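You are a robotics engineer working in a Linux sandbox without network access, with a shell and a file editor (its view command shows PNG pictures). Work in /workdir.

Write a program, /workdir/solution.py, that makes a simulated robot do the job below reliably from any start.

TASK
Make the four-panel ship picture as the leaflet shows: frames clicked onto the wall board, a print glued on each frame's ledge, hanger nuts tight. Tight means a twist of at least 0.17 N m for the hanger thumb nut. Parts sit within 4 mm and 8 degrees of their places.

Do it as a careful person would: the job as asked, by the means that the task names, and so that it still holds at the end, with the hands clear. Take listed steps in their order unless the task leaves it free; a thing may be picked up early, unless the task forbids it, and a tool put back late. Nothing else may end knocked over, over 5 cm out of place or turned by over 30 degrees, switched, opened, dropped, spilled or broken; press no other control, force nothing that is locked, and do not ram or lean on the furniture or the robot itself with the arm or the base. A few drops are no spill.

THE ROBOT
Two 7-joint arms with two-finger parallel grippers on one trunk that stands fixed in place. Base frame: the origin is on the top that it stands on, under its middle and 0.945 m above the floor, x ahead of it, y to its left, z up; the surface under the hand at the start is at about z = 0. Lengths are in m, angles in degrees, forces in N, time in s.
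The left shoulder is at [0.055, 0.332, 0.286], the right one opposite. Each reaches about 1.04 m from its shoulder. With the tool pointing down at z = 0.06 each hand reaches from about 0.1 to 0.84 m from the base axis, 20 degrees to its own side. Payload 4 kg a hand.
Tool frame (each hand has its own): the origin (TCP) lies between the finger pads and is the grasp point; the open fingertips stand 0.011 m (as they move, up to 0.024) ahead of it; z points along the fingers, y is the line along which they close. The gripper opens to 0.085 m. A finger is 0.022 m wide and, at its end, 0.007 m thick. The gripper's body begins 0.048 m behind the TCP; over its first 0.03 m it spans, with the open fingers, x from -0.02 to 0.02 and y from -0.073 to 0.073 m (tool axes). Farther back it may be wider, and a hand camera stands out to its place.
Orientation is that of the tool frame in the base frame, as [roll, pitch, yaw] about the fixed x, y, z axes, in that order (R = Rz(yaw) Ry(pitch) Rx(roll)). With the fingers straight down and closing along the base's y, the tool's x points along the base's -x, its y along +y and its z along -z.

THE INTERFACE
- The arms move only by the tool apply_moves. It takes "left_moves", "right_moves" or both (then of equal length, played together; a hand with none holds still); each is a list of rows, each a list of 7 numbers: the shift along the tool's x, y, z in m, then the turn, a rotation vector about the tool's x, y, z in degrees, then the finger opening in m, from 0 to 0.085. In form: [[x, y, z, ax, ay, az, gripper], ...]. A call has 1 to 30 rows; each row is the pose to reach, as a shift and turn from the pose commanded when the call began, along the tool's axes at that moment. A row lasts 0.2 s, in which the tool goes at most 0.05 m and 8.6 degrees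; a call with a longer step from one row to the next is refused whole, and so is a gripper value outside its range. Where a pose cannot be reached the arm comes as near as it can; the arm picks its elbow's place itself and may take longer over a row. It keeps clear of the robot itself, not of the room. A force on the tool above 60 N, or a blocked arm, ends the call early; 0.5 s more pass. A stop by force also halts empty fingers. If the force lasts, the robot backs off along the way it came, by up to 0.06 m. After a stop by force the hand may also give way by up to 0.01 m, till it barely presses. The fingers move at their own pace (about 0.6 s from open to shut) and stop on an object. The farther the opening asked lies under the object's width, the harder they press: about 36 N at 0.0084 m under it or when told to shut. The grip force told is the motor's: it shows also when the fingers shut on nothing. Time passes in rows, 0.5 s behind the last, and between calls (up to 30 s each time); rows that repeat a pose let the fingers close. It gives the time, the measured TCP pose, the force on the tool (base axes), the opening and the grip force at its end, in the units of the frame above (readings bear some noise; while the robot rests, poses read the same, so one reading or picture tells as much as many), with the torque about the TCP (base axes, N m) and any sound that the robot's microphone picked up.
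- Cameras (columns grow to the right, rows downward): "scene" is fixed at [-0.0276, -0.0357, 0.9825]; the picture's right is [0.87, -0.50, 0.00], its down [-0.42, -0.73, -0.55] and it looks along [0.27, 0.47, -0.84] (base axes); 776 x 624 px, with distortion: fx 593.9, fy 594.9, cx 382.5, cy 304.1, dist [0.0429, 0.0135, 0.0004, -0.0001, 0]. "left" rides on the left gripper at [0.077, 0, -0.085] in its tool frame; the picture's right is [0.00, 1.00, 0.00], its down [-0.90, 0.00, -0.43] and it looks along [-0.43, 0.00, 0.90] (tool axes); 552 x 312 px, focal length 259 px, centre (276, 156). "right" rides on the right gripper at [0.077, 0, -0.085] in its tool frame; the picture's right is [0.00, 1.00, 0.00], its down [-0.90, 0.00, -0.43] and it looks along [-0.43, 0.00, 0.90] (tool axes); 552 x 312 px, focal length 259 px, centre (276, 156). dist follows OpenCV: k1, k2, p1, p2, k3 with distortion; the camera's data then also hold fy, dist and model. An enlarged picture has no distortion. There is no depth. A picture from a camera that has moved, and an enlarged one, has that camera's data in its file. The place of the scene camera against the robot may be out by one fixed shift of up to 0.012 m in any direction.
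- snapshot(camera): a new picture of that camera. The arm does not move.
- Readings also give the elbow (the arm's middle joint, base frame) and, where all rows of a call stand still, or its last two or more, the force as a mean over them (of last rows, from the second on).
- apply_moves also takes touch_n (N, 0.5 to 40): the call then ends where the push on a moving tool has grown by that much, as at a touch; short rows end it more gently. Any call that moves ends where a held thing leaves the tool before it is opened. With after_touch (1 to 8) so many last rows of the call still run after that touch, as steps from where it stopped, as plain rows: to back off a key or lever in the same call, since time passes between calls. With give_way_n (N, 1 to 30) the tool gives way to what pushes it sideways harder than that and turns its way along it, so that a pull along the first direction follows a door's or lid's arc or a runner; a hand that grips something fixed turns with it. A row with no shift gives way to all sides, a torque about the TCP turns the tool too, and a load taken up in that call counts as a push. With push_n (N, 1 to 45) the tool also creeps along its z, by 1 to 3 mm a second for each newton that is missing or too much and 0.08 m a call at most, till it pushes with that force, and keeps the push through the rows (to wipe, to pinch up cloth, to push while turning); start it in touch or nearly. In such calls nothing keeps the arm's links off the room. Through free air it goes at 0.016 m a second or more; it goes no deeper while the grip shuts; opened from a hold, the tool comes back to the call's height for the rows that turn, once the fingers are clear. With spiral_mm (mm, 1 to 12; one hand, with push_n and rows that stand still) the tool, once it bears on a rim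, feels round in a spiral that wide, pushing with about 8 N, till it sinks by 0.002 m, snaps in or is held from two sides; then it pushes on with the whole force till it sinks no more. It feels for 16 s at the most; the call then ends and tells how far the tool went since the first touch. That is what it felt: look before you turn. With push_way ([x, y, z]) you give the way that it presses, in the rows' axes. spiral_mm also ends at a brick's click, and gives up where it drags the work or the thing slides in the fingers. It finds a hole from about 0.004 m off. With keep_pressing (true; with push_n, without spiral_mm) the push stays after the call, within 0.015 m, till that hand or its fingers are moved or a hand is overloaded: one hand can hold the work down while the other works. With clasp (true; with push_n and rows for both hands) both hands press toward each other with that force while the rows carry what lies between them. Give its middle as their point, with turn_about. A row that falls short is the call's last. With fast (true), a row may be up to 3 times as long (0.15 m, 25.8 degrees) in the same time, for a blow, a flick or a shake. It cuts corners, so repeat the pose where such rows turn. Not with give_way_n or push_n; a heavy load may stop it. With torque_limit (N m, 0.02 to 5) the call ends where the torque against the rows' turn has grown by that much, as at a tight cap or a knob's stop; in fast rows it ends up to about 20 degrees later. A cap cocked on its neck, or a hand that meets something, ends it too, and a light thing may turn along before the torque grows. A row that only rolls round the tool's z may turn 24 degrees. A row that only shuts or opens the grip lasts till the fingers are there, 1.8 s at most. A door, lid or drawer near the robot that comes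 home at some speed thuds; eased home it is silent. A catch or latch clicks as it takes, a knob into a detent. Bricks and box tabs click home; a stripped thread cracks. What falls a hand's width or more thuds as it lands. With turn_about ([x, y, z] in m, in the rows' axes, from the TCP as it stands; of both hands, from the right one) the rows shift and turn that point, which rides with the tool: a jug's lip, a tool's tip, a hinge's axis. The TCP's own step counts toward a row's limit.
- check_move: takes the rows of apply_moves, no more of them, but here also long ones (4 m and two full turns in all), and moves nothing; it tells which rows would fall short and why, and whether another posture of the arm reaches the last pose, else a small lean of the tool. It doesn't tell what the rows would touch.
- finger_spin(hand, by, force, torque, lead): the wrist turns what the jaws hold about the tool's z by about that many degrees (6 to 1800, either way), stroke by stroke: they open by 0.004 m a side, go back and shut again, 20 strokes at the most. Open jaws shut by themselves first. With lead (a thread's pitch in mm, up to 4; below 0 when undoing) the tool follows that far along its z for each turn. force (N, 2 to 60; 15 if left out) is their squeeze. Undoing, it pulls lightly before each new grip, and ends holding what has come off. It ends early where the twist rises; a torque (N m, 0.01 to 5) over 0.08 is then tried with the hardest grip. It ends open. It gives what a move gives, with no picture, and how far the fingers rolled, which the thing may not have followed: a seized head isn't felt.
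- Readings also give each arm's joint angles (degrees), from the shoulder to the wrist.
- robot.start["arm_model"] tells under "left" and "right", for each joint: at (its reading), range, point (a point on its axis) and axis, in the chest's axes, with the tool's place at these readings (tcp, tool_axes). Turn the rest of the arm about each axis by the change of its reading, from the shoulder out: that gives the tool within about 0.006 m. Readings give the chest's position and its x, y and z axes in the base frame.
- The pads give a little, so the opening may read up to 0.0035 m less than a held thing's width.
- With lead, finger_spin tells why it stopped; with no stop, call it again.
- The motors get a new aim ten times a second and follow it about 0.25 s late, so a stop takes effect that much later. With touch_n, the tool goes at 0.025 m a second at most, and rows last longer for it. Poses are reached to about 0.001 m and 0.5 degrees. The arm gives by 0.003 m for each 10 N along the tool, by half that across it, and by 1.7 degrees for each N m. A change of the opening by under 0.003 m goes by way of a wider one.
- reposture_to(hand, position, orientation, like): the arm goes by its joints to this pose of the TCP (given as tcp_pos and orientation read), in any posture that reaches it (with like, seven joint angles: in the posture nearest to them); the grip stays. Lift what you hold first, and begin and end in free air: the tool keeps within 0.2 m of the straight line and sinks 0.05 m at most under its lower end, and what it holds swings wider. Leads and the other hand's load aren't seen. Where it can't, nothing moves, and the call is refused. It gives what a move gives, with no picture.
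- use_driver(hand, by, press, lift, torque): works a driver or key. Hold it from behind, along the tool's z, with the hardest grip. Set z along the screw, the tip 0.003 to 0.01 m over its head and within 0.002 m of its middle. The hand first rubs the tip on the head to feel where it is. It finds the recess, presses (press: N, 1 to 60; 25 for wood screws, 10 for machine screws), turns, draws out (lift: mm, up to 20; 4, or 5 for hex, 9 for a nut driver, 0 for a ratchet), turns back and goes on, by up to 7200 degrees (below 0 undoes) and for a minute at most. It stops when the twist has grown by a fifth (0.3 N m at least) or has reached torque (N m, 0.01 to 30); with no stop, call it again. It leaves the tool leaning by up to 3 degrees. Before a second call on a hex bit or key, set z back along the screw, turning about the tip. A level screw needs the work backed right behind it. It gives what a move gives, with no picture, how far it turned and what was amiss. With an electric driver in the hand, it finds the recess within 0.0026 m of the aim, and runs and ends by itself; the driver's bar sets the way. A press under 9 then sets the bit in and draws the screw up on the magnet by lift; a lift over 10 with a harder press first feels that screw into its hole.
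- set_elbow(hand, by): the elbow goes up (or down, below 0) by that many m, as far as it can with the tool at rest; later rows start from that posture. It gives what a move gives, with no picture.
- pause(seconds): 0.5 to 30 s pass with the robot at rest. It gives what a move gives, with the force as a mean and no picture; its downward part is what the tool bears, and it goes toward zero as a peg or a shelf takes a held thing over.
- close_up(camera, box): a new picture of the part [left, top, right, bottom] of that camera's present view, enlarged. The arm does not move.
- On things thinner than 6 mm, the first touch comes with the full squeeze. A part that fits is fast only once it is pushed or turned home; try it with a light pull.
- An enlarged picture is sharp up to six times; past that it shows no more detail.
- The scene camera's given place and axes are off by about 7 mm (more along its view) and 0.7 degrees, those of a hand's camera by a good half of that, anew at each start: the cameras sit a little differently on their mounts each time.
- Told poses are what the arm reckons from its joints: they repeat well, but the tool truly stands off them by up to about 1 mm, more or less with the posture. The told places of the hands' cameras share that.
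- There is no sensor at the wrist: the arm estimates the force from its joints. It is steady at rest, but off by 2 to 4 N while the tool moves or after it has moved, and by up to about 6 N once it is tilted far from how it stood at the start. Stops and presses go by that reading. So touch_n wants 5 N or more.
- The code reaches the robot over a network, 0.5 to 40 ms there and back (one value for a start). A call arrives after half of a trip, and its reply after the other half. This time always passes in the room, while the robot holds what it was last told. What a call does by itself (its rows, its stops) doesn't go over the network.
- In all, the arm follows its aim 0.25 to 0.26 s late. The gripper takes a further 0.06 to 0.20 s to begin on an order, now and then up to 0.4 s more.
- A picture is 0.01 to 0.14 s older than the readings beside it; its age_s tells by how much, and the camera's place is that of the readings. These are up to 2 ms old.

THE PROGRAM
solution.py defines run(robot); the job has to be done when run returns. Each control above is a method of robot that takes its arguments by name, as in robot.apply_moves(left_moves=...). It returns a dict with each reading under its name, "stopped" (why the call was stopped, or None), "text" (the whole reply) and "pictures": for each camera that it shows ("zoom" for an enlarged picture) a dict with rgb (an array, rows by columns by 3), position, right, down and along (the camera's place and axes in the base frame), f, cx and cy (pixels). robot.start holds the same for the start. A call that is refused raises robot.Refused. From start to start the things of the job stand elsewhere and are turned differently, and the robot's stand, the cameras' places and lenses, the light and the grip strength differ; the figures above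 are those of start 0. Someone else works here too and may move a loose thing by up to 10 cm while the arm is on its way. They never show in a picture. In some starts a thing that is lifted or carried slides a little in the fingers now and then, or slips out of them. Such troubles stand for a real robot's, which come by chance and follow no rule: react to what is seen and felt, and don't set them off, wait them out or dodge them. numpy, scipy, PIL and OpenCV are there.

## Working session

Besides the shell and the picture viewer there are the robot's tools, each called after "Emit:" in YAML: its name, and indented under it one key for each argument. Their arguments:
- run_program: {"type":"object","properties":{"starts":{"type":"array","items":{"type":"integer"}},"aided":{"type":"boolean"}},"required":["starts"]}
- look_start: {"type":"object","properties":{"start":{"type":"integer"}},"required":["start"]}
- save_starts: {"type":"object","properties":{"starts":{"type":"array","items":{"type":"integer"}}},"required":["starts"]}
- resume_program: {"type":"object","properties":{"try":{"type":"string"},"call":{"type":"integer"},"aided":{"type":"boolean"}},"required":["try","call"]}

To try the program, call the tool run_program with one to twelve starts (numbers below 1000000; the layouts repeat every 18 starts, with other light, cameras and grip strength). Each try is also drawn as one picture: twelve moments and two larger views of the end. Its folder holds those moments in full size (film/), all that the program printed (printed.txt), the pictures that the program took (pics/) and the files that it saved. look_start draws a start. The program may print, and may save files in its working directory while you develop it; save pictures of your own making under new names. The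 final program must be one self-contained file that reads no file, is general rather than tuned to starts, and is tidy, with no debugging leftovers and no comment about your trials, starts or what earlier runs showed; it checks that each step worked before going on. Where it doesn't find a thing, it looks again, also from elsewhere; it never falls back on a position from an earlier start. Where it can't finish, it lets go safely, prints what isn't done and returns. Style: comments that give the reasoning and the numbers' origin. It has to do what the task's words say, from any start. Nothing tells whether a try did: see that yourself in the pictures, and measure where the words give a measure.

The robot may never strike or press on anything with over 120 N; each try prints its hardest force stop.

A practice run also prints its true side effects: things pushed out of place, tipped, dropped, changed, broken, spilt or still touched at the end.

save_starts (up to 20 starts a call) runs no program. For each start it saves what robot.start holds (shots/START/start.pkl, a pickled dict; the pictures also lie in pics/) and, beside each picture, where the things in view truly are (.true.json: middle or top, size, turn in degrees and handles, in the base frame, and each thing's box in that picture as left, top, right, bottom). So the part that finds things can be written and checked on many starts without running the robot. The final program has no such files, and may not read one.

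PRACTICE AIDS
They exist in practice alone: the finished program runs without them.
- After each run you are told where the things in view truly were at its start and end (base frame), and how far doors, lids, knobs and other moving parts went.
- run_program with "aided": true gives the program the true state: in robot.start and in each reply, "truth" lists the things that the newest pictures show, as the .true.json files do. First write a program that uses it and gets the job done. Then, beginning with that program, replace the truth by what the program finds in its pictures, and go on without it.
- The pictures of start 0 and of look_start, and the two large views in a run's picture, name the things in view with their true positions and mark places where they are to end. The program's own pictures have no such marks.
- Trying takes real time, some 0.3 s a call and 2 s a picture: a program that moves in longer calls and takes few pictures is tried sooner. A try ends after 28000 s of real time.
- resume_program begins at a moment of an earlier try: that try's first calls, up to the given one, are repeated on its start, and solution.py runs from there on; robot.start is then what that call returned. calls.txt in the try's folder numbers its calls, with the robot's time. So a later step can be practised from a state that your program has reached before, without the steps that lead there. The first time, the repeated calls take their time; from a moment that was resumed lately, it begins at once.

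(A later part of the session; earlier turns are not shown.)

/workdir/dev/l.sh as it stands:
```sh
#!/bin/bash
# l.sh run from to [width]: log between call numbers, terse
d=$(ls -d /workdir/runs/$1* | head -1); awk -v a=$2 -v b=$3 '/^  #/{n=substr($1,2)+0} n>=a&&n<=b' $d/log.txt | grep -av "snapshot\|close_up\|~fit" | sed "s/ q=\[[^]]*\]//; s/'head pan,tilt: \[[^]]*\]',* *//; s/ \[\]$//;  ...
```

```bash
cd /workdir; cat dev/x_off.py; for s in 128 129 130 113 127 133 134 137 138; do echo "== $s"; grep -a "^STEP\|spiral\|PRINT" runs/037_start$s/log.txt | awk '/^STEP/{st=$0;next} {if(st){print st; st=""} print}' | sed "s/ q=\[[^]]*\]//; s/'head pan,tilt: \[[^]]*\]',* *//; s/'push_way': \[[^]]*\]//; s/ tz=[-0-9.]*//; s/apply_ //" | cut -c1-330; done
```

```text
if os.getcwd().endswith(('start128','start129','start130')):
    _bf=Job.board_from; _seen=set()
    def _b(self,arm):
        p=_bf(self,arm)
        if arm.held.kind in(FRAME,HANGER,NUT) and id(arm.held) not in _seen:
            _seen.add(id(arm.held)); a=np.radians(len(_seen)*100); log('    ~OFFSET',arm.held.name); return shift(.0025*np.cos(a),.0025*np.sin(a))@p
        return p
    Job.board_from=_b
== 128
STEP 4 click on frame 4 call 102 t 242
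  #121 l t=285 6r[0.0, -0.0, 0.0, -0.0, 0.0, -0.0, 0.0] {'push_n': 24, , 'spiral_mm': 3} p=[302.8, 371.4, 43.0] f=[4.7, -0.6, -0.3] w=72.9 gf=42.9 ['the left tool went since the first touch: [-0.0045, -0.0013, -0.0057]', 'heard: snap', 'stopped in row 6 (left hand): it sank and bears again, or is held from two sides; the command
STEP 9 lay the bow print call 289 t 570
PRINT lay the bow print: the left arm was stopped: stopped (left hand): the held thing left the tool; the commanded pose is now the measured one
PRINT lay the bow print: not enough values to unpack (expected 2, got 1)
PRINT (lost bow print)
PRINT lay the bow print: the bow print is not to be found
PRINT (lost bow print)
PRINT lay the bow print: the bow print is not to be found
PRINT (lost bow print)
== 129
STEP 2 click on frame 2 call 62 t 176
PRINT click on frame 2: the frame is not where it was
STEP 6 put the glue back call 270 t 0
PRINT put the glue back: the right hand did not get the bottle
STEP 8 press the rock print call 330 t 0
PRINT press the rock print: the rock print lay 2.1 mm high
STEP 15 put on hanger 1 call 434 t 790
  #456 l t=833 6r[0.0, 0.0, -0.0, 0.0, -0.0, 0.0, 16.0] {'push_n': 12, , 'spiral_mm': 3} p=[408.7, 618.3, 40.1] f=[1.3, 1.5, 1.5] w=22.1 gf=15.5 ['the left tool went since the first touch: [0.0003, -0.0031, -0.0166]', 'stopped in row 6 (left hand): it sank and bears again, or is held from two sides; the commanded pose is now the
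STEP 16 put on hanger 2 call 460 t 0
  #492 l t=897 6r[0.0, -0.0, 0.0, -0.0, 0.0, -0.0, 16.0] {'push_n': 12, , 'spiral_mm': 3} p=[411.4, 371.4, 39.7] f=[0.3, 0.2, 0.2] w=22.1 gf=14.5 ['the left tool went since the first touch: [-0.0032, -0.0069, -0.0006]', 'stopped in row 6 (left hand): it sank and bears again, or is held from two sides; the commanded pose is now t
  #498 l t=904 6r[0.0, -0.0, 0.0, -0.0, -0.0, 0.0, 16.0] {'push_n': 12, , 'spiral_mm': 3} p=[418.3, 379.6, 52.7] f=[-1.0, 0.5, 0.6] w=13.1 gf=0.0 ['the left tool went since the first touch: [0.0006, -0.0019, -0.0009]', 'stopped in row 6 (left hand): the held thing left the tool; the commanded pose is now the measured one']
PRINT put on hanger 2: the hanger does not show in the fingers
PRINT put on hanger 2: the left arm was stopped: stopped in row 3 (left hand): the held thing left the tool; the commanded pose is now the measured one
STEP 17 put on nut 1 call 566 t 0
  #584 l t=1085 6r[0.0, -0.0, -0.0, -0.0, 0.0, 0.0, 18.0] {'push_n': 12, , 'spiral_mm': 3} p=[406.2, 612.8, 51.7] f=[0.6, 0.0, 2.7] w=25.0 gf=19.4 ['the left tool went since the first touch: [-0.0023, 0.0012, -0.007]', 'stopped in row 6 (left hand): it sank and bears again, or is held from two sides; the commanded pose is now th
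STEP 19 put on nut 2 call 694 t 1304
  #713 l t=1336 6r[0.0, 0.0, 0.0, -0.0, -0.0, 0.0, 18.0] {'push_n': 12, , 'spiral_mm': 3} p=[405.0, 373.1, 50.4] f=[-0.1, 0.7, 2.6] w=25.0 gf=19.2 ['the left tool went since the first touch: [-0.0008, -0.0025, -0.0066]', 'stopped in row 6 (left hand): it sank and bears again, or is held from two sides; the commanded pose is now 
== 130
STEP 15 put on hanger 1 call 366 t 686
  #392 l t=742 6r[0.0, 0.0, 0.0, 0.0, -0.0, -0.0, 16.0] {'push_n': 12, , 'spiral_mm': 3} p=[361.9, 621.5, 38.1] f=[-1.6, 0.7, 1.9] w=22.1 gf=13.7 ['the left tool went since the first touch: [0.0005, -0.0025, -0.0163]', 'stopped in row 6 (left hand): it sank and bears again, or is held from two sides; the commanded pose is now th
STEP 16 put on hanger 2 call 396 t 0
  #415 l t=782 6r[-0.0, 0.0, 0.0, -0.0, -0.0, 0.0, 16.0] {'push_n': 12, , 'spiral_mm': 3} p=[364.3, 380.8, 38.2] f=[-0.7, -0.4, 1.3] w=22.1 gf=13.0 ['the left tool went since the first touch: [-0.0003, 0.0015, -0.0161]', 'stopped in row 6 (left hand): it sank and bears again, or is held from two sides; the commanded pose is now 
STEP 17 put on nut 1 call 422 t 0
  #442 l t=849 6r[0.0, 0.0, 0.0, -0.0, -0.0, -0.0, 18.0] {'push_n': 12, , 'spiral_mm': 3} p=[357.4, 621.3, 50.8] f=[-0.2, 0.0, 0.4] w=24.7 gf=18.7 ['the left tool went since the first touch: [-0.0039, 0.0, -0.0072]', 'stopped in row 6 (left hand): it sank and bears again, or is held from two sides; the commanded pose is now the 
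  #450 l t=865 6r[0.0, -0.0, 0.0, 0.0, -0.0, 0.0, 18.0] {'push_n': 12, , 'spiral_mm': 3} p=[360.1, 618.4, 48.8] f=[0.0, 0.6, 1.0] w=24.7 gf=18.6 ['the left tool went since the first touch: [-0.0018, -0.003, -0.0083]', 'stopped in row 6 (left hand): it sank and bears again, or is held from two sides; the commanded pose is now the
  #456 l t=876 6r[0.0, 0.0, 0.0, 0.0, -0.0, 0.0, 18.0] {'push_n': 12, , 'spiral_mm': 3} p=[361.7, 617.4, 47.8] f=[0.1, 0.1, 0.8] w=24.7 gf=18.3 ['the left tool went since the first touch: [-0.0001, -0.004, -0.0069]', 'stopped in row 6 (left hand): it sank and bears again, or is held from two sides; the commanded pose is now the 
PRINT put on nut 1: the nut does not sit in its place
STEP 19 put on nut 2 call 572 t 1100
PRINT put on nut 2: the nut is not where it was
  #652 l t=1307 6r[0.0, -0.0, 0.0, 0.0, -0.0, -0.0, 18.0] {'push_n': 12, , 'spiral_mm': 3} p=[358.4, 380.2, 49.7] f=[-1.5, 2.0, -0.1] w=23.3 gf=11.5 ['the left tool went since the first touch: [-0.0015, -0.0023, -0.0091]', 'stopped in row 6 (left hand): it sank and bears again, or is held from two sides; the commanded pose is no
  #660 l t=1319 6r[0.0, 0.0, -0.0, -0.0, 0.0, 0.0, 18.0] {'push_n': 12, , 'spiral_mm': 3} p=[360.8, 375.4, 44.3] f=[-1.7, 1.3, 0.8] w=22.8 gf=13.2 ['the left tool went since the first touch: [-0.0004, -0.001, -0.0081]', 'stopped in row 6 (left hand): it sank and bears again, or is held from two sides; the commanded pose is now t
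PRINT put on nut 2: the nut does not show in the fingers
== 113
STEP 7 lay the rock print call 245 t 478
PRINT lay the rock print: the left arm was stopped: stopped in row 3 (left hand): the held thing left the tool; the commanded pose is now the measured one
STEP 11 lay the stern print call 330 t 626
PRINT lay the stern print: the left arm was stopped: stopped (left hand): the held thing left the tool; the commanded pose is now the measured one
STEP 19 put on nut 2 call 584 t 1107
  #602 l t=1140 6r[-0.0, 0.0, 0.0, 0.0, -0.0, 0.0, 18.0] {'push_n': 12, , 'spiral_mm': 3} p=[400.0, 380.9, 50.5] f=[-2.8, -10.7, 9.0] w=23.1 gf=37.4 ['the left tool went since the first touch: [-0.0093, -0.0002, -0.0005]']
PRINT put on nut 2: the nut does not sit in its place
== 127
STEP 1 click on frame 1 call 39 t 0
PRINT click on frame 1: the frame is not where it was
STEP 5 glue the ledges call 137 t 314
PRINT glue the ledges: the nozzle missed the ledge
PRINT glue the ledges: the nozzle missed the ledge
STEP 16 put on hanger 2 call 514 t 0
  #535 l t=1077 6r[0.0, 0.0, 0.0, -0.0, -0.0, 0.0, 16.0] {'push_n': 12, , 'spiral_mm': 3} p=[404.0, 339.4, 37.9] f=[-0.5, 0.3, -1.2] w=22.0 gf=12.4 ['the left tool went since the first touch: [-0.0034, -0.0005, -0.0159]', 'stopped in row 6 (left hand): it sank and bears again, or is held from two sides; the commanded pose is now
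PRINT put on hanger 2: the hanger does not sit in its place
== 133
STEP 1 click on frame 1 call 38 t 0
PRINT click on frame 1: the frame is not where it was
STEP 17 put on nut 1 call 466 t 0
  #489 r t=910 6r[0.0, -0.0, -0.0, 0.0, 0.0, 0.0, 18.0] {'push_n': 12, , 'spiral_mm': 3} p=[207.8, 363.0, 53.1] f=[1.4, 0.1, 0.8] w=23.2 gf=25.3 ['the right tool went since the first touch: [0.0017, -0.002, -0.0062]', 'stopped in row 6 (right hand): it sank and bears again, or is held from two sides; the commanded pose is now th
== 134
STEP 5 glue the ledges call 117 t 267
PRINT glue the ledges: the nozzle missed the ledge
PRINT glue the ledges: the nozzle missed the ledge
STEP 15 put on hanger 1 call 479 t 968
  #502 l t=1038 6r[0.0, 0.0, 0.0, -0.0, 0.0, -0.0, 16.0] {'push_n': 12, , 'spiral_mm': 3} p=[363.8, 571.6, 39.3] f=[-7.2, -6.3, 9.6] w=21.9 gf=21.3 ['the left tool went since the first touch: [-0.0016, 0.002, -0.0015]']
STEP 17 put on nut 1 call 534 t 0
  #553 l t=1133 6r[0.0, 0.0, 0.0, -0.0, 0.0, -0.0, 18.0] {'push_n': 12, , 'spiral_mm': 3} p=[354.0, 572.7, 51.5] f=[0.5, -1.8, -1.1] w=23.1 gf=18.8 ['the left tool went since the first touch: [0.0004, -0.002, -0.0071]', 'stopped in row 6 (left hand): it sank and bears again, or is held from two sides; the commanded pose is now t
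STEP 19 put on nut 2 call 675 t 1369
  #694 l t=1397 6r[0.0, 0.0, 0.0, 0.0, -0.0, 0.0, 18.0] {'push_n': 12, , 'spiral_mm': 3} p=[358.6, 331.3, 50.2] f=[-1.0, -1.1, -1.5] w=23.1 gf=19.0 ['the left tool went since the first touch: [0.0001, 0.0021, -0.0068]', 'stopped in row 6 (left hand): it sank and bears again, or is held from two sides; the commanded pose is now t
  #700 l t=1405 6r[0.0, -0.0, 0.0, -0.0, 0.0, -0.0, 18.0] {'push_n': 12, , 'spiral_mm': 3} p=[358.6, 330.0, 48.8] f=[-0.9, -1.8, -0.6] w=23.1 gf=17.4 ['the left tool went since the first touch: [-0.0002, 0.0001, -0.007]', 'stopped in row 6 (left hand): it sank and bears again, or is held from two sides; the commanded pose is now
== 137
STEP 2 click on frame 2 call 61 t 180
  #79 l t=212 6r[0.0, -0.0, 0.0, 0.0, -0.0, -0.0, 0.0] {'push_n': 24, , 'spiral_mm': 3} p=[177.3, 497.2, 37.2] f=[0.9, 1.5, 2.8] w=72.8 gf=26.0 ['the left tool went since the first touch: [-0.0051, 0.0006, -0.0087]', 'heard: snap', 'stopped in row 6 (left hand): it sank and bears again, or is held from two sides; the commanded p
STEP 17 put on nut 1 call 437 t 0
  #456 l t=801 6r[-0.0, -0.0, 0.0, -0.0, 0.0, -0.0, 18.0] {'push_n': 12, , 'spiral_mm': 3} p=[96.5, 605.4, 49.7] f=[-0.7, 2.5, 1.2] w=23.1 gf=14.7 ['the left tool went since the first touch: [-0.0031, 0.0002, -0.0033]', 'stopped in row 6 (left hand): it sank and bears again, or is held from two sides; the commanded pose is now t
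  #462 l t=812 6r[0.0, 0.0, 0.0, 0.0, -0.0, 0.0, 18.0] {'push_n': 12, , 'spiral_mm': 3} p=[92.9, 615.0, 49.2] f=[1.0, 1.3, 2.1] w=22.9 gf=14.7 ['the left tool went since the first touch: [-0.0033, 0.0037, -0.0069]', 'stopped in row 6 (left hand): it sank and bears again, or is held from two sides; the commanded pose is now the m
PRINT put on nut 1: the nut does not sit in its place
STEP 19 put on nut 2 call 613 t 1165
  #635 l t=1201 6r[-0.0, 0.0, 0.0, 0.0, 0.0, 0.0, 18.0] {'push_n': 12, , 'spiral_mm': 3} p=[336.9, 607.0, 50.1] f=[1.8, 1.6, 2.3] w=23.1 gf=14.9 ['the left tool went since the first touch: [-0.0012, -0.0018, -0.0066]', 'stopped in row 6 (left hand): it sank and bears again, or is held from two sides; the commanded pose is now th
== 138
STEP 5 glue the ledges call 122 t 273
PRINT glue the ledges: the right arm was stopped: stopped (right hand): the held thing left the tool; the commanded pose is now the measured one
STEP 15 put on hanger 1 call 394 t 752
  #417 l t=794 6r[-0.0, -0.0, 0.0, 0.0, 0.0, -0.0, 16.0] {'push_n': 12, , 'spiral_mm': 3} p=[300.4, 40.6, 37.8] f=[0.1, -0.2, 1.0] w=22.0 gf=14.9 ['the left tool went since the first touch: [0.0013, 0.001, -0.0158]', 'stopped in row 6 (left hand): it sank and bears again, or is held from two sides; the commanded pose is now the 
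PRINT put on hanger 1: the hanger does not sit in its place
PRINT put on hanger 1: the hanger is not between the fingers
  #472 l t=939 6r[0.0, 0.0, 0.0, -0.0, 0.0, -0.0, 16.0] {'push_n': 12, , 'spiral_mm': 3} p=[306.4, 38.5, 47.1] f=[0.2, 0.3, 1.6] w=19.2 gf=0.2 ['the left tool went since the first touch: [0.0061, 0.0011, -0.0103]', 'stopped in row 6 (left hand): the held thing left the tool; the commanded pose is now the measured one']
PRINT put on hanger 1: the hanger does not show in the fingers
PRINT put on hanger 1: the left arm was stopped: stopped in row 1 (left hand): the held thing left the tool; the commanded pose is now the measured one
PRINT put on hanger 1: the hanger is not between the fingers
  #543 l t=1131 6r[-0.0, 0.0, 0.0, -0.0, 0.0, -0.0, 16.0] {'push_n': 12, , 'spiral_mm': 3} p=[293.6, 39.6, 39.3] f=[-0.6, 0.4, 2.8] w=22.0 gf=15.3 ['the left tool went since the first touch: [-0.005, 0.0013, -0.0177]', 'stopped in row 6 (left hand): it sank and bears again, or is held from two sides; the commanded pose is now th
PRINT put on hanger 1: the hanger does not sit in its place
STEP 17 put on nut 1 call 574 t 0
  #593 l t=1222 6r[0.0, -0.0, -0.0, 0.0, 0.0, -0.0, 18.0] {'push_n': 12, , 'spiral_mm': 3} p=[287.2, 38.5, 50.5] f=[2.2, 1.0, 0.5] w=23.2 gf=14.9 ['the left tool went since the first touch: [-0.0033, -0.0003, -0.0093]', 'stopped in row 6 (left hand): it sank and bears again, or is held from two sides; the commanded pose is now t
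  #601 l t=1236 6r[0.0, 0.0, -0.0, -0.0, -0.0, -0.0, 18.0] {'push_n': 12, , 'spiral_mm': 3} p=[292.4, 38.0, 45.9] f=[0.1, 1.8, 2.0] w=22.9 gf=14.4 ['the left tool went since the first touch: [-0.0057, -0.0015, -0.0115]', 'stopped in row 6 (left hand): it sank and bears again, or is held from two sides; the commanded pose is now 
  #608 l t=1249 6r[0.0, 0.0, -0.0, 0.0, -0.0, -0.0, 18.0] {'push_n': 12, , 'spiral_mm': 3} p=[297.5, 37.8, 40.9] f=[1.7, 0.1, 1.9] w=22.9 gf=13.9 ['the left tool went since the first touch: [-0.0025, -0.002, -0.0111]', 'stopped in row 6 (left hand): it sank and bears again, or is held from two sides; the commanded pose is now th
PRINT put on nut 1: the nut does not show in the fingers
  #637 l t=1304 6r[0.0, -0.0, 0.0, 0.0, -0.0, -0.0, 18.0] {'push_n': 12, , 'spiral_mm': 3} p=[306.7, 39.3, 38.3] f=[2.7, 0.0, 2.2] w=22.9 gf=14.1 ['the left tool went since the first touch: [-0.0003, 0.0023, -0.0187]', 'stopped in row 6 (left hand): it sank and bears again, or is held from two sides; the commanded pose is now th
PRINT put on nut 1: the nut does not show in the fingers
  #663 l t=1346 6r[0.0, -0.0, -0.0, 0.0, 0.0, 0.0, 18.0] {'push_n': 12, , 'spiral_mm': 3} p=[307.1, 38.6, 46.0] f=[2.2, 0.3, 2.2] w=22.9 gf=14.6 ['the left tool went since the first touch: [0.0009, 0.002, -0.0111]', 'stopped in row 6 (left hand): it sank and bears again, or is held from two sides; the commanded pose is now the m
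  #671 l t=1361 6r[-0.0, -0.0, 0.0, 0.0, -0.0, -0.0, 18.0] {'push_n': 12, , 'spiral_mm': 3} p=[315.3, 37.3, 44.0] f=[1.4, 1.5, 0.2] w=22.9 gf=14.4 ['the left tool went since the first touch: [0.0019, 0.0006, -0.0089]', 'stopped in row 6 (left hand): it sank and bears again, or is held from two sides; the commanded pose is now th
PRINT put on nut 1: the nut does not show in the fingers
  #697 l t=1393 6r[0.0, 0.0, 0.0, 0.0, 0.0, 0.0, 18.0] {'push_n': 12, , 'spiral_mm': 3} p=[311.0, 38.1, 47.4] f=[-0.7, 0.3, 3.1] w=22.9 gf=14.1 ['the left tool went since the first touch: [0.0004, 0.0005, -0.0084]', 'stopped in row 6 (left hand): it sank and bears again, or is held from two sides; the commanded pose is now the m
  #705 l t=1406 6r[0.0, 0.0, 0.0, -0.0, 0.0, 0.0, 18.0] {'push_n': 12, , 'spiral_mm': 3} p=[312.5, 38.2, 45.5] f=[1.1, 0.0, 0.8] w=22.9 gf=15.8 ['the left tool went since the first touch: [-0.0022, 0.0024, -0.0084]', 'stopped in row 6 (left hand): it sank and bears again, or is held from two sides; the commanded pose is now the 
  #713 l t=1421 6r[0.0, 0.0, -0.0, 0.0, 0.0, -0.0, 18.0] {'push_n': 12, , 'spiral_mm': 3} p=[318.4, 36.9, 43.2] f=[0.6, 0.7, 1.5] w=22.9 gf=14.6 ['the left tool went since the first touch: [0.0042, -0.0003, -0.0089]', 'stopped in row 6 (left hand): it sank and bears again, or is held from two sides; the commanded pose is now the
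STEP 20 tighten nut 2 call 874 t 0
PRINT tighten nut 2: no hand can turn the nut
PRINT tighten nut 2: no hand can turn the nut
PRINT tighten nut 2: no hand can turn the nut
PRINT tighten nut 2: no hand can turn the nut
PRINT tighten nut 2: no hand can turn the nut
```

```bash
cd /workdir; cat dev/k.py dev/kk.py dev/off.py dev/tt.py; cat src/20_kin.py | sed -n 95,187p
```

```text
# k.py run n n n : show logged views with the kind's model drawn where it was expected
exec(open('/workdir/dev/data.py').read())
d=glob.glob('/workdir/runs/%s*'%sys.argv[1])[0]; ims=[]
NAMES={k.name:k for k in(BOARD,FRAME,PRINT,HANGER,NUT,BOTTLE)}
def view(d,n):
    k=loadk('%s/k%04d_v.pkl'%(d,n)); a=FA(None); a.mount=k['mount']; a.tint=k['tint']; a.opening=k['opening']; a.held=None; v=View(k['pic'],a); v.k=k; return v
if __name__=='__main__':
    for n in sys.argv[2:]:
        v=view(d,int(n.strip('p'))); ims.append(draw(v,NAMES[v.k['kind']],v.k['pose'],sc=700/v.rgb.shape[1]) if v.k['kind'] and 'p' not in n else cv2.resize(v.rgb,None,fx=700/v.rgb.shape[1],fy=700/v.rgb.shape[1],interpolation=cv2.INTER_CUBIC))
    show(ims,cols=2)
# kk.py name run:n run:n ... : views (gamma) with true pose drawn; suffix p = plain
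import sys; A=sys.argv[1:]; sys.argv=['','035']
exec(open('/workdir/dev/k.py').read().split("if __name__")[0])
for a in A[1:]:
    r,n=a.split(':'); v=view(glob.glob('/workdir/runs/%s*'%r)[0],int(n.strip('pg'))); v.rgb=255*(v.rgb/255)**.6; sc=760/v.rgb.shape[1]
    if 'p' in n: ims.append(cv2.resize(v.rgb,None,fx=sc,fy=sc,interpolation=cv2.INTER_CUBIC)); continue
    c=[u for u in v.k['truth'] if A[0] in u['name']]; p=v.k['pose'] if v.k['pose'] is not None else v.tool
    u=min(c,key=lambda u:norm(u['centre']-p[:3,3])); kind=KIND[u['name']]; P=p if 'g' in n else tpose(u)
    if kind is BOARD: P[2,3]=.007
    ims.append(draw(v,kind,P,sc=sc))
show(ims,cols=2)
# offline helpers: exec the src pieces
import sys,glob,pickle,json,time; sys.path[:0]=['/workdir/dev']
for f in sorted(glob.glob('/workdir/src/[0-9]*.py')): exec(compile(open(f).read(),f,'exec'))
import lay
np.set_printoptions(precision=4,suppress=True,linewidth=200)
class Fake:
    class Refused(Exception): pass
    def __init__(s,n): s.start=pickle.load(open(f'/workdir/shots/{n}/start.pkl','rb'))
def tpose(t): return flat(*t['centre'],t['yaw'])
# tt.py run name from to : truth of a thing (board frame if near) in each logged view
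import sys,glob,pickle,numpy as np
d=glob.glob('/workdir/runs/%s*'%sys.argv[1])[0]; name=sys.argv[2]; a,b=int(sys.argv[3]),int(sys.argv[4]); B=None; last=None
for f in sorted(glob.glob(d+'/k????_v.pkl')):
    n=int(f[-10:-6])
    if n>b: break
    T=pickle.load(open(f,'rb'))['truth'] or []
    for u in T:
        if u['name']=='wall board': B=u
    if n<a: continue
    out=[]
    for u in T:
        if name in u['name'] and 'rest' not in u['name']:
            p=np.array(u['centre']); y=np.radians(B['yaw']); q=p[:2]-B['centre'][:2]; q=np.array([q[0]*np.cos(y)+q[1]*np.sin(y),-q[0]*np.sin(y)+q[1]*np.cos(y)])
            out.append(('B' if (abs(q)<[.2,.12]).all() else 'W',np.round(np.r_[q if (abs(q)<[.2,.12]).all() else p[:2],p[2]]*1e3).astype(int).tolist(),u['yaw'],u['tilt']))
    if out and out!=last: print(n,out,'board',B['centre'][:2],B['yaw'])
    last=out or last
               for x in (-0.011, 0.011) for y in (0, 0.007) for side in (1, -1)]
    return (corners @ np.swapaxes(tools, -1, -2))[..., :3]


def box_balls(pose, size):
    """Balls that roughly fill a box."""
    radius = max(min(size) / 2, 0.008)
    rows = [np.linspace(-1, 1, int(s / 0.04) + 2) * (s - radius) / 2 if s > 2.1 * radius else [0] for s in size]
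    return np.array([[*carry(pose, point), radius] for point in itertools.product(*rows)])


def to_segment(points, a, b):
    a, b = np.asarray(a, float), np.asarray(b, float)
    along = np.clip(((points - a) * (b - a)).sum(-1) / ((b - a) ** 2).sum(-1), 0, 1)
    return norm(points - a - along[..., None] * (b - a))


def to_box(points, pose, size):
    beyond = np.abs(carry(inverse(pose), points)) - np.divide(size, 2)
    return norm(np.maximum(beyond, 0)) + np.minimum(beyond.max(-1), 0)


class Room:
    """What the arms have to keep clear of."""

    CLUTTER = 0.04  # no flat thing on the bench stands higher: a frame on the board is 0.036

    def __init__(self):
        self.leaflet = None  # middle of its foot, x pointing to the wall behind it
        self.things = []
        self.arms = []

    def over(self, thing, pose):
        """The things that reach higher than this one does at that pose, and so may hide a part of it."""
        return [t for t in self.things if t is not thing and t.top > pose[2, 3] + thing.size[2] / 2]

    def under(self, thing, pose):
        """The thing, and all that lies lower than it does at that pose."""
        return [t for t in self.things if t is thing or t.top < pose[2, 3] - thing.size[2] / 2 + 0.002]

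    def distance(self, points, skip):
        """From points to the wall, the leaflets, the robot's mast and the standing bottle."""
        # Until the leaflet is seen, it may stand anywhere along a wall that is close by.
        foot = shift(0.39) if self.leaflet is None else self.leaflet
        x, y, z = np.moveaxis(carry(inverse(foot), points), -1, 0)
        # The sheet, 0.42 wide, leans back at 62 degrees up to 0.265; its stand reaches 0.193 back
        # to the wall. The leaflet of the next job begins 0.8 to the right.
        beside = -1.0 if self.leaflet is None else np.minimum(np.abs(y) - 0.212, y + 0.8)
        found = np.maximum(np.maximum(0.475 * z - 0.88 * x, z - 0.268), beside)
        found = np.minimum(found, foot[0, 3] + 0.195 - points[..., 0])
        if self.leaflet is not None:
            found = np.minimum(found, 1.0 - y)  # the side wall
        for a, b, radius in (([0.06, 0, 0.09], [-0.08, 0, 0.07], 0.05),
                             ([0, 0, 0.1], [-0.25, 0, 0.95], 0.04),
                             ([-0.15, -0.05, 0.95], [-0.15, 0.05, 0.95], 0.13)):
            found = np.minimum(found, to_segment(points, a, b) - radius)
        for thing in self.things:
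            if thing.size[2] > self.CLUTTER and thing not in skip:
                found = np.minimum(found, to_box(points, thing.pose, thing.size))
        return found

    def clearance(self, arm, joints, balls, working=False, skip=()):
        """Least free distance for each posture.

        On the way the whole arm has to stay over the clutter. When working, fingers and load may go
        down between the things; those in skip are the ones that they are meant to touch.
        """
        places, tool = arm.chain.forward(joints)
        along = np.linspace(0, 1, 7)[1:, None]
        links = [places[:, None, i] + along * (places[:, None, i + 2] - places[:, None, i])
                 for i in (1, 3)]
        hand = balls[:, :3] @ np.swapaxes(tool[:, :3, :3], 1, 2) + tool[:, None, :3, 3]
        points = np.concatenate(links + [hand], 1)
        radii = np.r_[LINK_RADII, balls[:, 3]]
        found = self.distance(points, skip)
        for other in self.arms:
            if other is arm:
                column = to_segment(hand, arm.chain.foot * [1, 1, 0], places[0, 1]) - 0.055
                upper = to_segment(hand, places[:, None, 1], places[:, None, 3]) - 0.055
                found[:, len(LINK_RADII):] = np.minimum(found[:, len(LINK_RADII):],
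                                                        np.minimum(column, upper))
            else:  # an arm in skip is going to be parked by then
                for a, b, radius in other.capsules(other.home if other in skip else other.joints):
                    found = np.minimum(found, to_segment(points, a, b) - radius)
        if not working:
            return (np.minimum(found, points[..., 2] - self.CLUTTER) - radii).min(1)
        found[:, :BODY_BALLS] = np.minimum(found, points[..., 2] - 0.015)[:, :BODY_BALLS]
        for thing in self.things:
            if thing not in skip:
                # Next to low things, whose places are well known, 8 mm less room will do.
                near = to_box(hand, thing.pose, thing.size) + 0.008
                found[:, len(LINK_RADII):] = np.minimum(found[:, len(LINK_RADII):], near)
        return (found - radii).min(1)
```

```bash
cd /workdir; dev/l.sh 037_start138 574 612 200; echo; dev/l.sh 037_start130 422 462 200
```

```text
STEP 17 put on nut 1 call 574 t 0
    ~see_board board n=761 share=0.85/0.55 d=[0.1,0.9,0.0] r=[0,0,0.2] | vs truth [-0.9,1.3,-8.0] yaw -0.5 tilt 0/0
    ~pick nut at [0.052,-0.251,0.007] left cost 32 tilt 24 final True
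  #577 l t=1187 1r[0,0,0,0,0,0,38.0]  p=[167.1,-113.6,265.0] f=[1.2,0.2,1.9] w=38.4 gf=0.1 
  #580 l t=1201 1r[-0.3,0.2,0,0,0,0,38.0]  p=[45.8,-216.4,102.6] f=[-0.2,0.4,-0.7] w=38.1 gf=0.0 
    ~reach_for nut n=105 share=0.89/0.58 d=[-1.4,-0.7,-2.3] r=[-1.2,-0.4,-1.1] | vs truth [-1.0,-0.5,-2.3] yaw -0.4 tilt 1/0
  #582 l t=1202 2r[0.7,-1.0,49.7,0.5,0,1.2,38.0]  p=[48.1,-236.4,57.9] f=[2.1,1.1,0.5] w=38.4 gf=0.0 
    ~reach_for nut n=105 share=0.86/0.55 d=[-0.1,-0.3,-0.9] r=[-0.4,-0.6,-0.3] | vs truth [-1.5,1.0,-0.9] yaw -0.8 tilt 1/0
  #584 l t=1204 8r[0.2,-0.1,29.9,0.1,0,0.2,38.0] T6 p=[50.1,-247.4,29.9] f=[-0.7,1.4,1.1] w=38.1 gf=0.0 
  #585 l t=1205 1r[0,0,0,0,0,0,18.0]  p=[50.3,-247.5,30.1] f=[0.4,1.0,1.6] w=23.2 gf=15.2 
  #586 l t=1206 3r[-24.4,0,-54.8,0,0,0,18.0]  p=[50.8,-247.4,89.6] f=[1.1,1.5,-0.9] w=23.2 gf=15.1 
    ~board_from board n=141 share=0.53/0.35 d=[0,2.3,0.0] r=[0.0,0,-0.1] | vs truth [1.3,1.4,-8.0] yaw -0.6 tilt 0/0
    ~see_load nut n=70 share=0.74/0.57 d=[-1.1,-0.5,-0.6] r=[-1.3,-1.1,6.9] | vs truth [-1.8,-1.0,-0.7] yaw -0.7 tilt 2/1
    ~see_load nut n=68 share=0.27/0.21 d=[-1.7,-2.6,0.2] r=[11.5,-4.2,-0.1] | vs truth [0.3,-0.2,0.0] yaw -8.2 tilt 12/1
    ~see_load nut n=70 share=0.26/0.20 d=[0.2,0.4,0.2] r=[-0.5,-0.7,6.3] | vs truth [-0.1,-0.3,0.3] yaw -2.0 tilt 12/1
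  #591 l t=1214 12r[18.6,1.3,44.2,2.9,0,6.5,18.0] T6 p=[290.3,39.4,66.1] f=[0.9,0.5,0.7] w=23.2 gf=15.1 
    ~true_up ([-0.3,0,-0.0],[-0.2,-0.1,0.0]) -> ([-0.3,0,-0.0],[-0.2,-0.1,0.0])
  #592 l t=1216 5r[7.3,-0.1,16.4,0,0,0,18.0] T6 p=[290.5,38.8,60.0] f=[1.7,-0.1,1.7] w=23.2 gf=15.0 [TOUCH
  #593 l t=1222 6r[0,0,0,0,0,0,18.0] {'push_n': 12,,'spiral_mm': 3} p=[287.2,38.5,50.5] f=[2.2,1.0,0.5] w=23.2 gf=14.9 ['the left tool went since the first touch: [-0.0033,-0.0003,-0.0093]','row 6 (le
  #594 l t=1223 3r[-29.4,0.3,-56.5,-0.2,0.2,0.1,18.0]  p=[290.2,39.7,115.8] f=[1.6,1.3,1.3] w=23.2 gf=15.1 
    ~board_from board n=136 share=0.74/0.54 d=[-0.6,-0.5,0.0] r=[0,0,-0.7] | vs truth [-3.4,1.8,-8.0] yaw -1.3 tilt 0/0
    ~see_load nut n=68 share=0.76/0.62 d=[-0.1,-1.0,2.5] r=[-5.2,1.7,-0.6] | vs truth [-1.6,-0.5,-0.4] yaw -1.1 tilt 6/5
    ~see_load nut n=69 share=0.24/0.21 d=[-0.8,-1.9,4.0] r=[9.0,-2.4,0.6] | vs truth [-0.4,-0.6,1.1] yaw 0.0 tilt 9/5
    ~see_load nut n=69 share=0.27/0.23 d=[0.1,0.4,0.2] r=[-0.2,0.1,-0.7] | vs truth [-0.8,-0.7,1.3] yaw -0.6 tilt 9/5
  #597 l t=1226 13r[14.1,-1.3,49.0,0.4,0,1.0,18.0] T6 p=[297.8,40.5,64.0] f=[2.6,1.2,1.4] w=23.2 gf=14.9 
  #598 l t=1227 1r[0.2,-0.5,0.1,-0.1,0.1,0.3,18.0]  p=[297.8,39.4,64.1] f=[1.5,-0.8,1.9] w=23.2 gf=14.7 
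  #599 l t=1228 1r[0,0.6,0.3,-0.2,0.1,-0.3,18.0]  p=[298.1,39.4,64.0] f=[1.8,0.2,2.3] w=23.2 gf=15.5 
    ~true_up ([0,0.5,0.2],[0.1,-0.1,-0.3]) -> ([0.3,-0.6,0.2],[-0.3,0.2,-0.1])
  #600 l t=1229 5r[7.3,-0.2,16.5,0,0,0,18.0] T6 p=[298.2,39.5,57.4] f=[0.6,1.2,2.1] w=23.2 gf=15.4 [TOUCH
  #601 l t=1236 6r[0,0,0,0,0,0,18.0] {'push_n': 12,,'spiral_mm': 3} p=[292.4,38.0,45.9] f=[0.1,1.8,2.0] w=22.9 gf=14.4 ['the left tool went since the first touch: [-0.0057,-0.0015,-0.0115]','row 6 (le
  #602 l t=1237 3r[-32.8,1.3,-57.4,0.3,0.7,0.3,18.0]  p=[297.4,39.4,112.6] f=[3.2,1.0,0.8] w=23.2 gf=14.6 
    ~board_from board n=123 share=0.50/0.30 d=[0.9,0.5,0.0] r=[0,0,-0.1] | vs truth [-6.4,-0.6,-8.0] yaw 0.4 tilt 0/0
    ~see_load nut n=80 share=0.25/0.19 d=[-3.3,-5.1,-5.3] r=[-1.7,4.9,-4.3] | vs truth [-1.4,-2.1,-10.7] yaw -3.6 tilt 5/6
    ~see_load nut n=61 share=0.75/0.60 d=[-2.4,-5.6,4.6] r=[-5.5,2.8,-1.2] | vs truth [-1.5,-1.0,-0.8] yaw -0.6 tilt 6/6
    ~see_load nut n=61 share=0.76/0.62 d=[-0.3,-0.6,-0.4] r=[-0.4,0.3,-0.6] | vs truth [-0.8,-0.9,-1.2] yaw -1.2 tilt 6/6
  #605 l t=1241 14r[20.0,0.1,48.2,0.1,0,0.2,18.0] T6 p=[298.8,41.2,59.8] f=[1.2,0,1.6] w=23.2 gf=14.4 
  #606 l t=1242 1r[-0.1,-0.6,0.2,0.1,-0.1,0.2,18.0]  p=[299.5,40.4,59.6] f=[1.7,0.1,1.8] w=23.2 gf=14.3 
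    ~true_up ([-0.3,0.6,0.2],[-0.1,0.1,-0.2]) -> ([0.4,-0.2,-0.0],[0,0.1,0.3])
  #607 l t=1243 5r[7.4,-0.1,16.4,0,0,0,18.0] T6 p=[299.6,40.1,52.2] f=[1.0,1.0,0.5] w=22.9 gf=15.1 [TOUCH
  #608 l t=1249 6r[0,0,0,0,0,0,18.0] {'push_n': 12,,'spiral_mm': 3} p=[297.5,37.8,40.9] f=[1.7,0.1,1.9] w=22.9 gf=13.9 ['the left tool went since the first touch: [-0.0025,-0.002,-0.0111]','row 6 (lef
  #609 l t=1250 3r[-29.6,2.4,-59.9,-0.4,0.4,0,18.0]  p=[299.4,40.7,108.5] f=[1.1,1.3,1.2] w=22.9 gf=14.6 
    ~board_from board n=130 share=0.43/0.24 d=[-0.9,0.8,0.0] r=[0,0,-0.5] | vs truth [-8.1,0.2,-8.0] yaw 1.0 tilt 0/0
    ~see_load nut n=71 share=0.29/0.18 d=[-3.4,-6.4,-4.5] r=[-4.5,3.1,-3.4] | vs truth [-0.6,-1.1,-10.6] yaw -2.0 tilt 5/7
    ~see_load nut n=71 share=0.29/0.19 d=[-1.1,-3.3,0.3] r=[-12.7,4.2,0.5] | vs truth [-4.4,-1.0,-5.8] yaw 1.5 tilt 13/7
    ~see_load nut n=69 share=0.25/0.16 d=[0,-0.9,-0.9] r=[-0.5,-1.4,0.2] | vs truth [-3.5,-0.4,-6.4] yaw 2.0 tilt 14/7
PRINT put on nut 1: the nut does not show in the fingers
  #612 l t=1252 4r[0,0,0,0,0,0,18.0]  p=[299.2,40.5,108.0] f=[1.0,0.3,1.8] w=22.9 gf=14.4 

STEP 17 put on nut 1 call 422 t 0
    ~see_board board n=618 share=0.78/0.55 d=[0.2,0.2,0.0] r=[0,0,-0.0] | vs truth [1.2,0.7,-8.0] yaw 0.4 tilt 0/0
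    ~pick nut at [0.234,0.254,0.007] left cost 22 tilt 12 final True
  #425 l t=812 1r[0,0,0,0,0,0,38.0]  p=[269.3,449.3,264.6] f=[0.1,-1.0,-0.4] w=38.4 gf=0.0 
  #428 l t=827 1r[-0.2,0.3,0,0,0,0,38.0]  p=[250.3,246.7,106.9] f=[-0.5,-1.4,-0.2] w=38.4 gf=0.1 
    ~reach_for nut n=100 share=0.99/0.72 d=[0.1,-0.2,-0.1] r=[-1.7,-1.1,17.9] | vs truth [0.3,0.3,-0.1] yaw 0.2 tilt 2/0
  #430 l t=828 3r[0.6,2.5,50.1,3.7,0,-17.6,38.0]  p=[241.1,253.5,58.1] f=[-1.5,-1.2,0.3] w=38.4 gf=0.0 
    ~reach_for nut n=105 share=0.98/0.61 d=[0.8,-0.4,-0.0] r=[-2.1,-2.2,0.3] | vs truth [0.8,0.6,-0.0] yaw 0.5 tilt 3/0
  #432 l t=830 8r[-0.1,0.1,30.0,0,0,0,38.0] T6 p=[234.9,254.0,28.6] f=[-1.0,-0.6,0.9] w=38.4 gf=0.0 
  #433 l t=831 1r[0,0,0,0,0,0,18.0]  p=[234.8,254.1,28.5] f=[-0.9,-0.6,0.4] w=24.7 gf=18.5 
  #434 l t=832 2r[12.5,0,-58.7,0,0,0,18.0]  p=[234.8,254.3,88.8] f=[-0.6,-0.9,-0.7] w=24.7 gf=18.4 
    ~board_from board n=194 share=0.80/0.73 d=[0.4,-1.6,0.0] r=[0,0,0.1] | vs truth [-0.4,0.4,-8.0] yaw 0.5 tilt 0/0
    ~OFFSET nut
    ~see_load nut n=71 share=0.85/0.76 d=[0.9,-1.3,-1.5] r=[-3.2,-1.8,-0.2] | vs truth [-1.4,1.2,-1.6] yaw 0.2 tilt 4/1
    ~see_load nut n=71 share=0.85/0.76 d=[0.9,-1.3,-1.5] r=[-3.2,-1.7,-0.4] | vs truth [-1.4,1.2,-1.6] yaw 0.0 tilt 4/1
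    ~see_load nut n=72 share=0.89/0.78 d=[0,0,-0.1] r=[0,-0.2,0.1] | vs truth [-1.5,1.2,-1.7] yaw 0.2 tilt 4/1
  #439 l t=841 12r[-8.6,0.9,45.7,-0.2,0,0.7,18.0] T6 p=[359.6,620.4,66.0] f=[0.6,-0.5,0.3] w=24.7 gf=19.0 
  #440 l t=842 1r[0.4,-0.7,0,0,0.1,0.1,18.0]  p=[360.4,621.1,65.9] f=[0.7,-0.4,0.0] w=24.7 gf=18.6 
    ~true_up ([-0.6,-0.6,-0.1],[0,-0.1,-0.1]) -> ([0.2,0.1,-0.2],[0.0,-0.1,-0.1])
  #441 l t=843 5r[-3.7,0.1,17.6,0,0,0,18.0] T6 p=[360.6,621.2,58.2] f=[0.5,-0.1,0.1] w=24.7 gf=19.0 [TOUCH
  #442 l t=849 6r[0,0,0,0,0,0,18.0] {'push_n': 12,,'spiral_mm': 3} p=[357.4,621.3,50.8] f=[-0.2,0,0.4] w=24.7 gf=18.7 ['the left tool went since the first touch: [-0.0039,0,-0.0072]','row 6 (left hand
  #443 l t=850 3r[16.5,-0.9,-61.2,-0.2,-0.7,0,18.0]  p=[360.4,621.3,113.9] f=[-0.4,0.6,0.6] w=25.2 gf=19.4 
    ~board_from board n=193 share=0.68/0.61 d=[1.1,-1.0,0.0] r=[0,0,-0.2] | vs truth [-1.8,1.6,-8.0] yaw 0.1 tilt 0/0
    ~see_load nut n=74 share=0.85/0.69 d=[0.4,-0.9,1.4] r=[0.1,2.7,-0.9] | vs truth [-1.3,1.1,-2.2] yaw -0.4 tilt 3/5
    ~see_load nut n=74 share=0.85/0.69 d=[0.6,-1.1,1.0] r=[-0.2,2.2,-1.0] | vs truth [-1.6,1.2,-2.5] yaw -0.5 tilt 2/5
    ~see_load nut n=74 share=0.86/0.69 d=[0,0,0.0] r=[0.1,0,0.1] | vs truth [-1.5,1.2,-2.5] yaw -0.4 tilt 2/5
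  #446 l t=854 13r[-8.7,-0.6,47.2,0.1,0,-0.6,18.0] T6 p=[361.3,620.6,65.9] f=[-0.2,0.6,-1.0] w=25.2 gf=18.9 
  #447 l t=854 1r[0.1,-0.8,-0.3,0.2,-0.1,-0.1,18.0]  p=[361.7,622.4,65.9] f=[-0.4,0.6,-1.1] w=25.2 gf=19.3 
  #448 l t=855 1r[0.1,1.0,-0.3,-0.1,0.4,0.2,18.0]  p=[361.3,620.8,66.7] f=[-0.2,1.1,-1.0] w=25.2 gf=18.8 
    ~true_up ([-0.2,-0.8,-0.3],[-0.2,0.1,0.1]) -> ([-0.2,-0.6,0.5],[0.2,0.3,0.2])
  #449 l t=856 5r[-3.8,0.1,17.6,0,0,0,18.0] T6 p=[361.7,621.2,57.2] f=[-0.2,0.2,-0.5] w=24.7 gf=18.9 [TOUCH
  #450 l t=865 6r[0,0,0,0,0,0,18.0] {'push_n': 12,,'spiral_mm': 3} p=[360.1,618.4,48.8] f=[0.0,0.6,1.0] w=24.7 gf=18.6 ['the left tool went since the first touch: [-0.0018,-0.003,-0.0083]','row 6 (lef
  #451 l t=866 3r[14.7,-4.2,-63.7,-0.5,-0.6,-0.3,18.0]  p=[361.8,621.5,114.4] f=[0,1.4,-0.8] w=24.7 gf=18.3 
    ~board_from board n=206 share=0.56/0.50 d=[1.6,-0.9,0.0] r=[0,0,-0.7] | vs truth [-2.7,2.2,-8.0] yaw 0.7 tilt 0/0
    ~see_load nut n=72 share=0.77/0.60 d=[0.2,-0.4,1.9] r=[-0.9,-0.3,0.3] | vs truth [-2.4,1.1,-3.1] yaw -1.1 tilt 1/5
    ~see_load nut n=71 share=0.77/0.63 d=[-0.2,0,2.8] r=[-0.5,1.0,0.5] | vs truth [-1.8,1.0,-2.2] yaw -1.0 tilt 1/5
    ~see_load nut n=70 share=0.83/0.69 d=[-1.4,1.4,3.2] r=[3.1,2.7,0.6] | vs truth [0.1,0.4,1.0] yaw -0.3 tilt 5/5
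  #454 l t=870 14r[-11.2,-0.1,52.8,0.7,0,-3.2,18.0] T6 p=[361.5,621.3,59.9] f=[-0.6,0.9,0.4] w=24.7 gf=18.4 
    ~true_up ([-0.1,-0.3,-0.4],[0,-0.1,-0.0]) -> ([-0.1,-0.3,-0.4],[0.0,-0.1,-0.0])
  #455 l t=871 5r[-3.7,0.1,17.6,0,0,0,18.0] T6 p=[361.5,620.9,54.8] f=[-0.1,-0.3,0.8] w=24.7 gf=19.1 [TOUCH
  #456 l t=876 6r[0,0,0,0,0,0,18.0] {'push_n': 12,,'spiral_mm': 3} p=[361.7,617.4,47.8] f=[0.1,0.1,0.8] w=24.7 gf=18.3 ['the left tool went since the first touch: [-0.0001,-0.004,-0.0069]','row 6 (lef
  #457 l t=877 1r[0,0,0,0,0,0,29.0]  p=[361.7,617.4,47.8] f=[-0.2,0.1,0.0] w=28.8 gf=0.0 
  #458 l t=878 3r[0,0,-80.0,0,0,0,29.0]  p=[344.7,620.4,126.3] f=[0.4,0,0.6] w=28.8 gf=0.0 
PRINT put on nut 1: the nut does not sit in its place
  #461 l t=881 4r[0,0,0,0,0,0,29.0]  p=[309.1,622.1,128.8] f=[0.9,0.9,0.3] w=28.8 gf=0.0 
  #462 r t=883 4r[0,0,0,0,0,0,70.0]  p=[155.1,-589.0,368.6] f=[0.7,0.2,0.6] w=70.3 gf=0.0 
```

```bash
cd /workdir; cat dev/data.py | head -40; for s in 113 133 137; do grep -a -A60 "^STEP 15" runs/037_start$s/log.txt | grep -a "snapshot\|close_up\|STEP" | head -8 | tr '\n' ' '; echo; done
```

```text
exec(open('/workdir/dev/off.py').read())
def loadk(f):
    d=pickle.load(open(f,'rb')); d['pic']['rgb']=cv2.imdecode(d['pic'].pop('png'),1); return d
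def ks(run,tag='*'): return [loadk(f) for f in sorted(glob.glob(f'/workdir/runs/{run}/k???_{tag}.pkl'))]
RUNS=['024_start29']+['025_start%d'%s for s in(19,24,26,30,32)]
def show(ims,out='/workdir/v/m.png',cols=3,w=None):
    ims=[np.dstack([i]*3) if i.ndim==2 else i for i in ims]; ims=[np.clip(i,0,255).astype(np.uint8) for i in ims]
    if w: ims=[cv2.resize(i,(w,int(i.shape[0]*w/i.shape[1])),interpolation=cv2.INTER_AREA if w<i.shape[1] else cv2.INTER_CUBIC) for i in ims]
    h=max(i.shape[0] for i in ims); W=max(i.shape[1] for i in ims); ims=[np.pad(i,((0,h-i.shape[0]),(0,W-i.shape[1]),(0,0))) for i in ims]
    while len(ims)%cols: ims.append(np.zeros_like(ims[0]))
    cv2.imwrite(out,np.vstack([np.hstack(ims[i:i+cols]) for i in range(0,len(ims),cols)])[:,:,::-1])
class FA:
    def __init__(s,room): s.room=room; s.mount=np.eye(4); s.tint=np.ones(3); s.held=None
def views(run,tag='*',arms=None):
    room=Room(); arms=arms or {h:FA(room) for h in('left','right')}; out=[]
    for k in ks(run,tag):
        a=arms[k['side']]; a.pose=k['tool']; a.opening=k['opening']; v=View(k['pic'],a); v.k=k; out.append(v)
    return out
KIND={'wall board':BOARD,'small box frame':FRAME,'brass wall hanger':HANGER,'hanger thumb nut':NUT,'small glue bottle':BOTTLE,'hanger rest':HANGER_REST,**{n+' print':PRINT for n in('bow','rock','wave','stern')}}
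def things(run):
    out=[]
    for t in pickle.load(open(f'/workdir/runs/{run}/truth.pkl','rb')):
        if t['name'] in KIND:
            k=KIND[t['name']]; p=tpose(t)
            if k is BOARD: p[2,3]=.007
            if k is PRINT: p[2,3]=.0205
            if k is BOTTLE: p[2,3]=.0625
            if k is HANGER_REST: p=p@turn('z',90)
            th=Thing(k,p); th.name=t['name']; th.t=t; out.append(th)
    return out
def draw(v,kind,pose,im=None,sc=1,col=(0,255,0)):
    if im is None: im=cv2.resize(v.rgb,None,fx=sc,fy=sc,interpolation=cv2.INTER_CUBIC).clip(0,255).astype(np.uint8)
    P=carry(pose,v.edges(kind,pose,())[0]); ok=slice(None)
    for u in (v.pixels(P[ok])+.5)*sc-.5: cv2.circle(im,tuple(np.int32(u*16)),12,col,-1,cv2.LINE_AA,4)
    return im
STEP 15 put on hanger 1 call 404 t 753   #406 close_up left   #408 close_up left   #410 close_up left   #414 close_up left   #416 close_up left   #422 snapshot left   #423 close_up left 
STEP 15 put on hanger 1 call 406 t 750   #408 close_up left   #410 close_up left   #412 close_up left   #416 close_up left   #418 close_up left   #430 close_up left   #432 close_up left 
STEP 15 put on hanger 1 call 387 t 684   #389 close_up left   #391 close_up left   #393 close_up left   #395 close_up left 
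```

```bash
cd /workdir; grep -a -A70 "^STEP 15" runs/037_start113/log.txt | grep -a "snapshot\|close_up\|STEP\|~" | cut -c1-60 | head -30 | tr '\n' ';'; OMP_NUM_THREADS=1 python3 dev/kk.py board 037_start113:422p 037_start113:423p 037_start113:429p 037_start113:430p 2>&1 | tail -3; ls runs/037_start113/k04[2-3]*
```

```text
STEP 15 put on hanger 1 call 404 t 753;  #406 close_up left;    ~see_board board n=574 share=0.91/0.66 d=[0.5, -0.6, 0.0;    ~seek hanger [0.103, 0.665, 0.002];  #408 close_up left;    ~fit hanger n=186 share=0.91/0.77 d=[-1.9, 1.6, -0.4] r=;    ~fit hanger n=188 share=0.64/0.52 d=[1.9, -1.5, 0.2] r=[;    ~fit hanger n=187 share=0.55/0.39 d=[-1.4, 1.3, -3.0] r=;    ~fit hanger n=187 share=0.50/0.32 d=[1.4, -0.3, -1.7] r=;    ~fit hanger n=223 share=0.58/0.40 d=[-1.3, 1.5, -5.2] r=;    ~fit hanger n=223 share=0.40/0.32 d=[1.0, 0.4, 0.6] r=[-;    ~fit hanger n=223 share=0.39/0.25 d=[-0.9, 3.4, -1.2] r=;    ~fit hanger n=224 share=0.40/0.27 d=[1.0, 0.9, -0.2] r=[;    ~fit hanger n=190 share=0.29/0.25 d=[-3.9, -3.6, 1.7] r=;    ~fit hanger n=191 share=0.34/0.28 d=[-0.2, 3.0, -1.1] r=;    ~seek hanger [0.315, 0.86, 0.002];  #410 close_up left;    ~fit hanger n=182 share=0.94/0.83 d=[-1.2, -0.6, -1.7] r;    ~fit hanger n=175 share=0.65/0.53 d=[1.2, 0.7, -1.7] r=[;    ~fit hanger n=185 share=0.80/0.70 d=[-1.1, -0.4, -7.5] r;    ~fit hanger n=222 share=0.44/0.33 d=[0.6, 2.1, 1.1] r=[-;    ~fit hanger n=189 share=0.60/0.45 d=[-0.6, 0.4, -1.9] r=;    ~fit hanger n=181 share=0.46/0.33 d=[0.4, -1.3, -0.6] r=;    ~fit hanger n=179 share=0.51/0.37 d=[-0.3, 1.4, -1.2] r=;    ~fit hanger n=178 share=0.52/0.33 d=[0.2, 3.0, 0.4] r=[-;    ~fit hanger n=186 share=0.34/0.27 d=[0.9, -5.4, 1.9] r=[;    ~fit hanger n=186 share=0.41/0.32 d=[-0.7, 4.8, -1.8] r=;    ~pick hanger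 at [0.315, 0.859, 0.002] left cost 8 tilt 0;  #414 close_up left;    ~reach_for hanger n=205 share=0.97/0.84 d=[0.0, -1.1, 0.;  File "<string>", line 6, in view
  File "<string>", line 3, in loadk
FileNotFoundError: [Errno 2] No such file or directory: '/workdir/runs/037_start113/k0430_v.pkl'
runs/037_start113/k0422_v.pkl
runs/037_start113/k0423_v.pkl
runs/037_start113/k0429_v.pkl
runs/037_start113/k0431_v.pkl
runs/037_start113/k0433_v.pkl
runs/037_start113/k0437_v.pkl
runs/037_start113/k0439_v.pkl
```

```bash
cd /workdir; OMP_NUM_THREADS=1 python3 dev/kk.py board 037_start113:422p 037_start113:423p 037_start113:429p 037_start113:431p 2>&1 | tail -3
```

```text
(no output)
```

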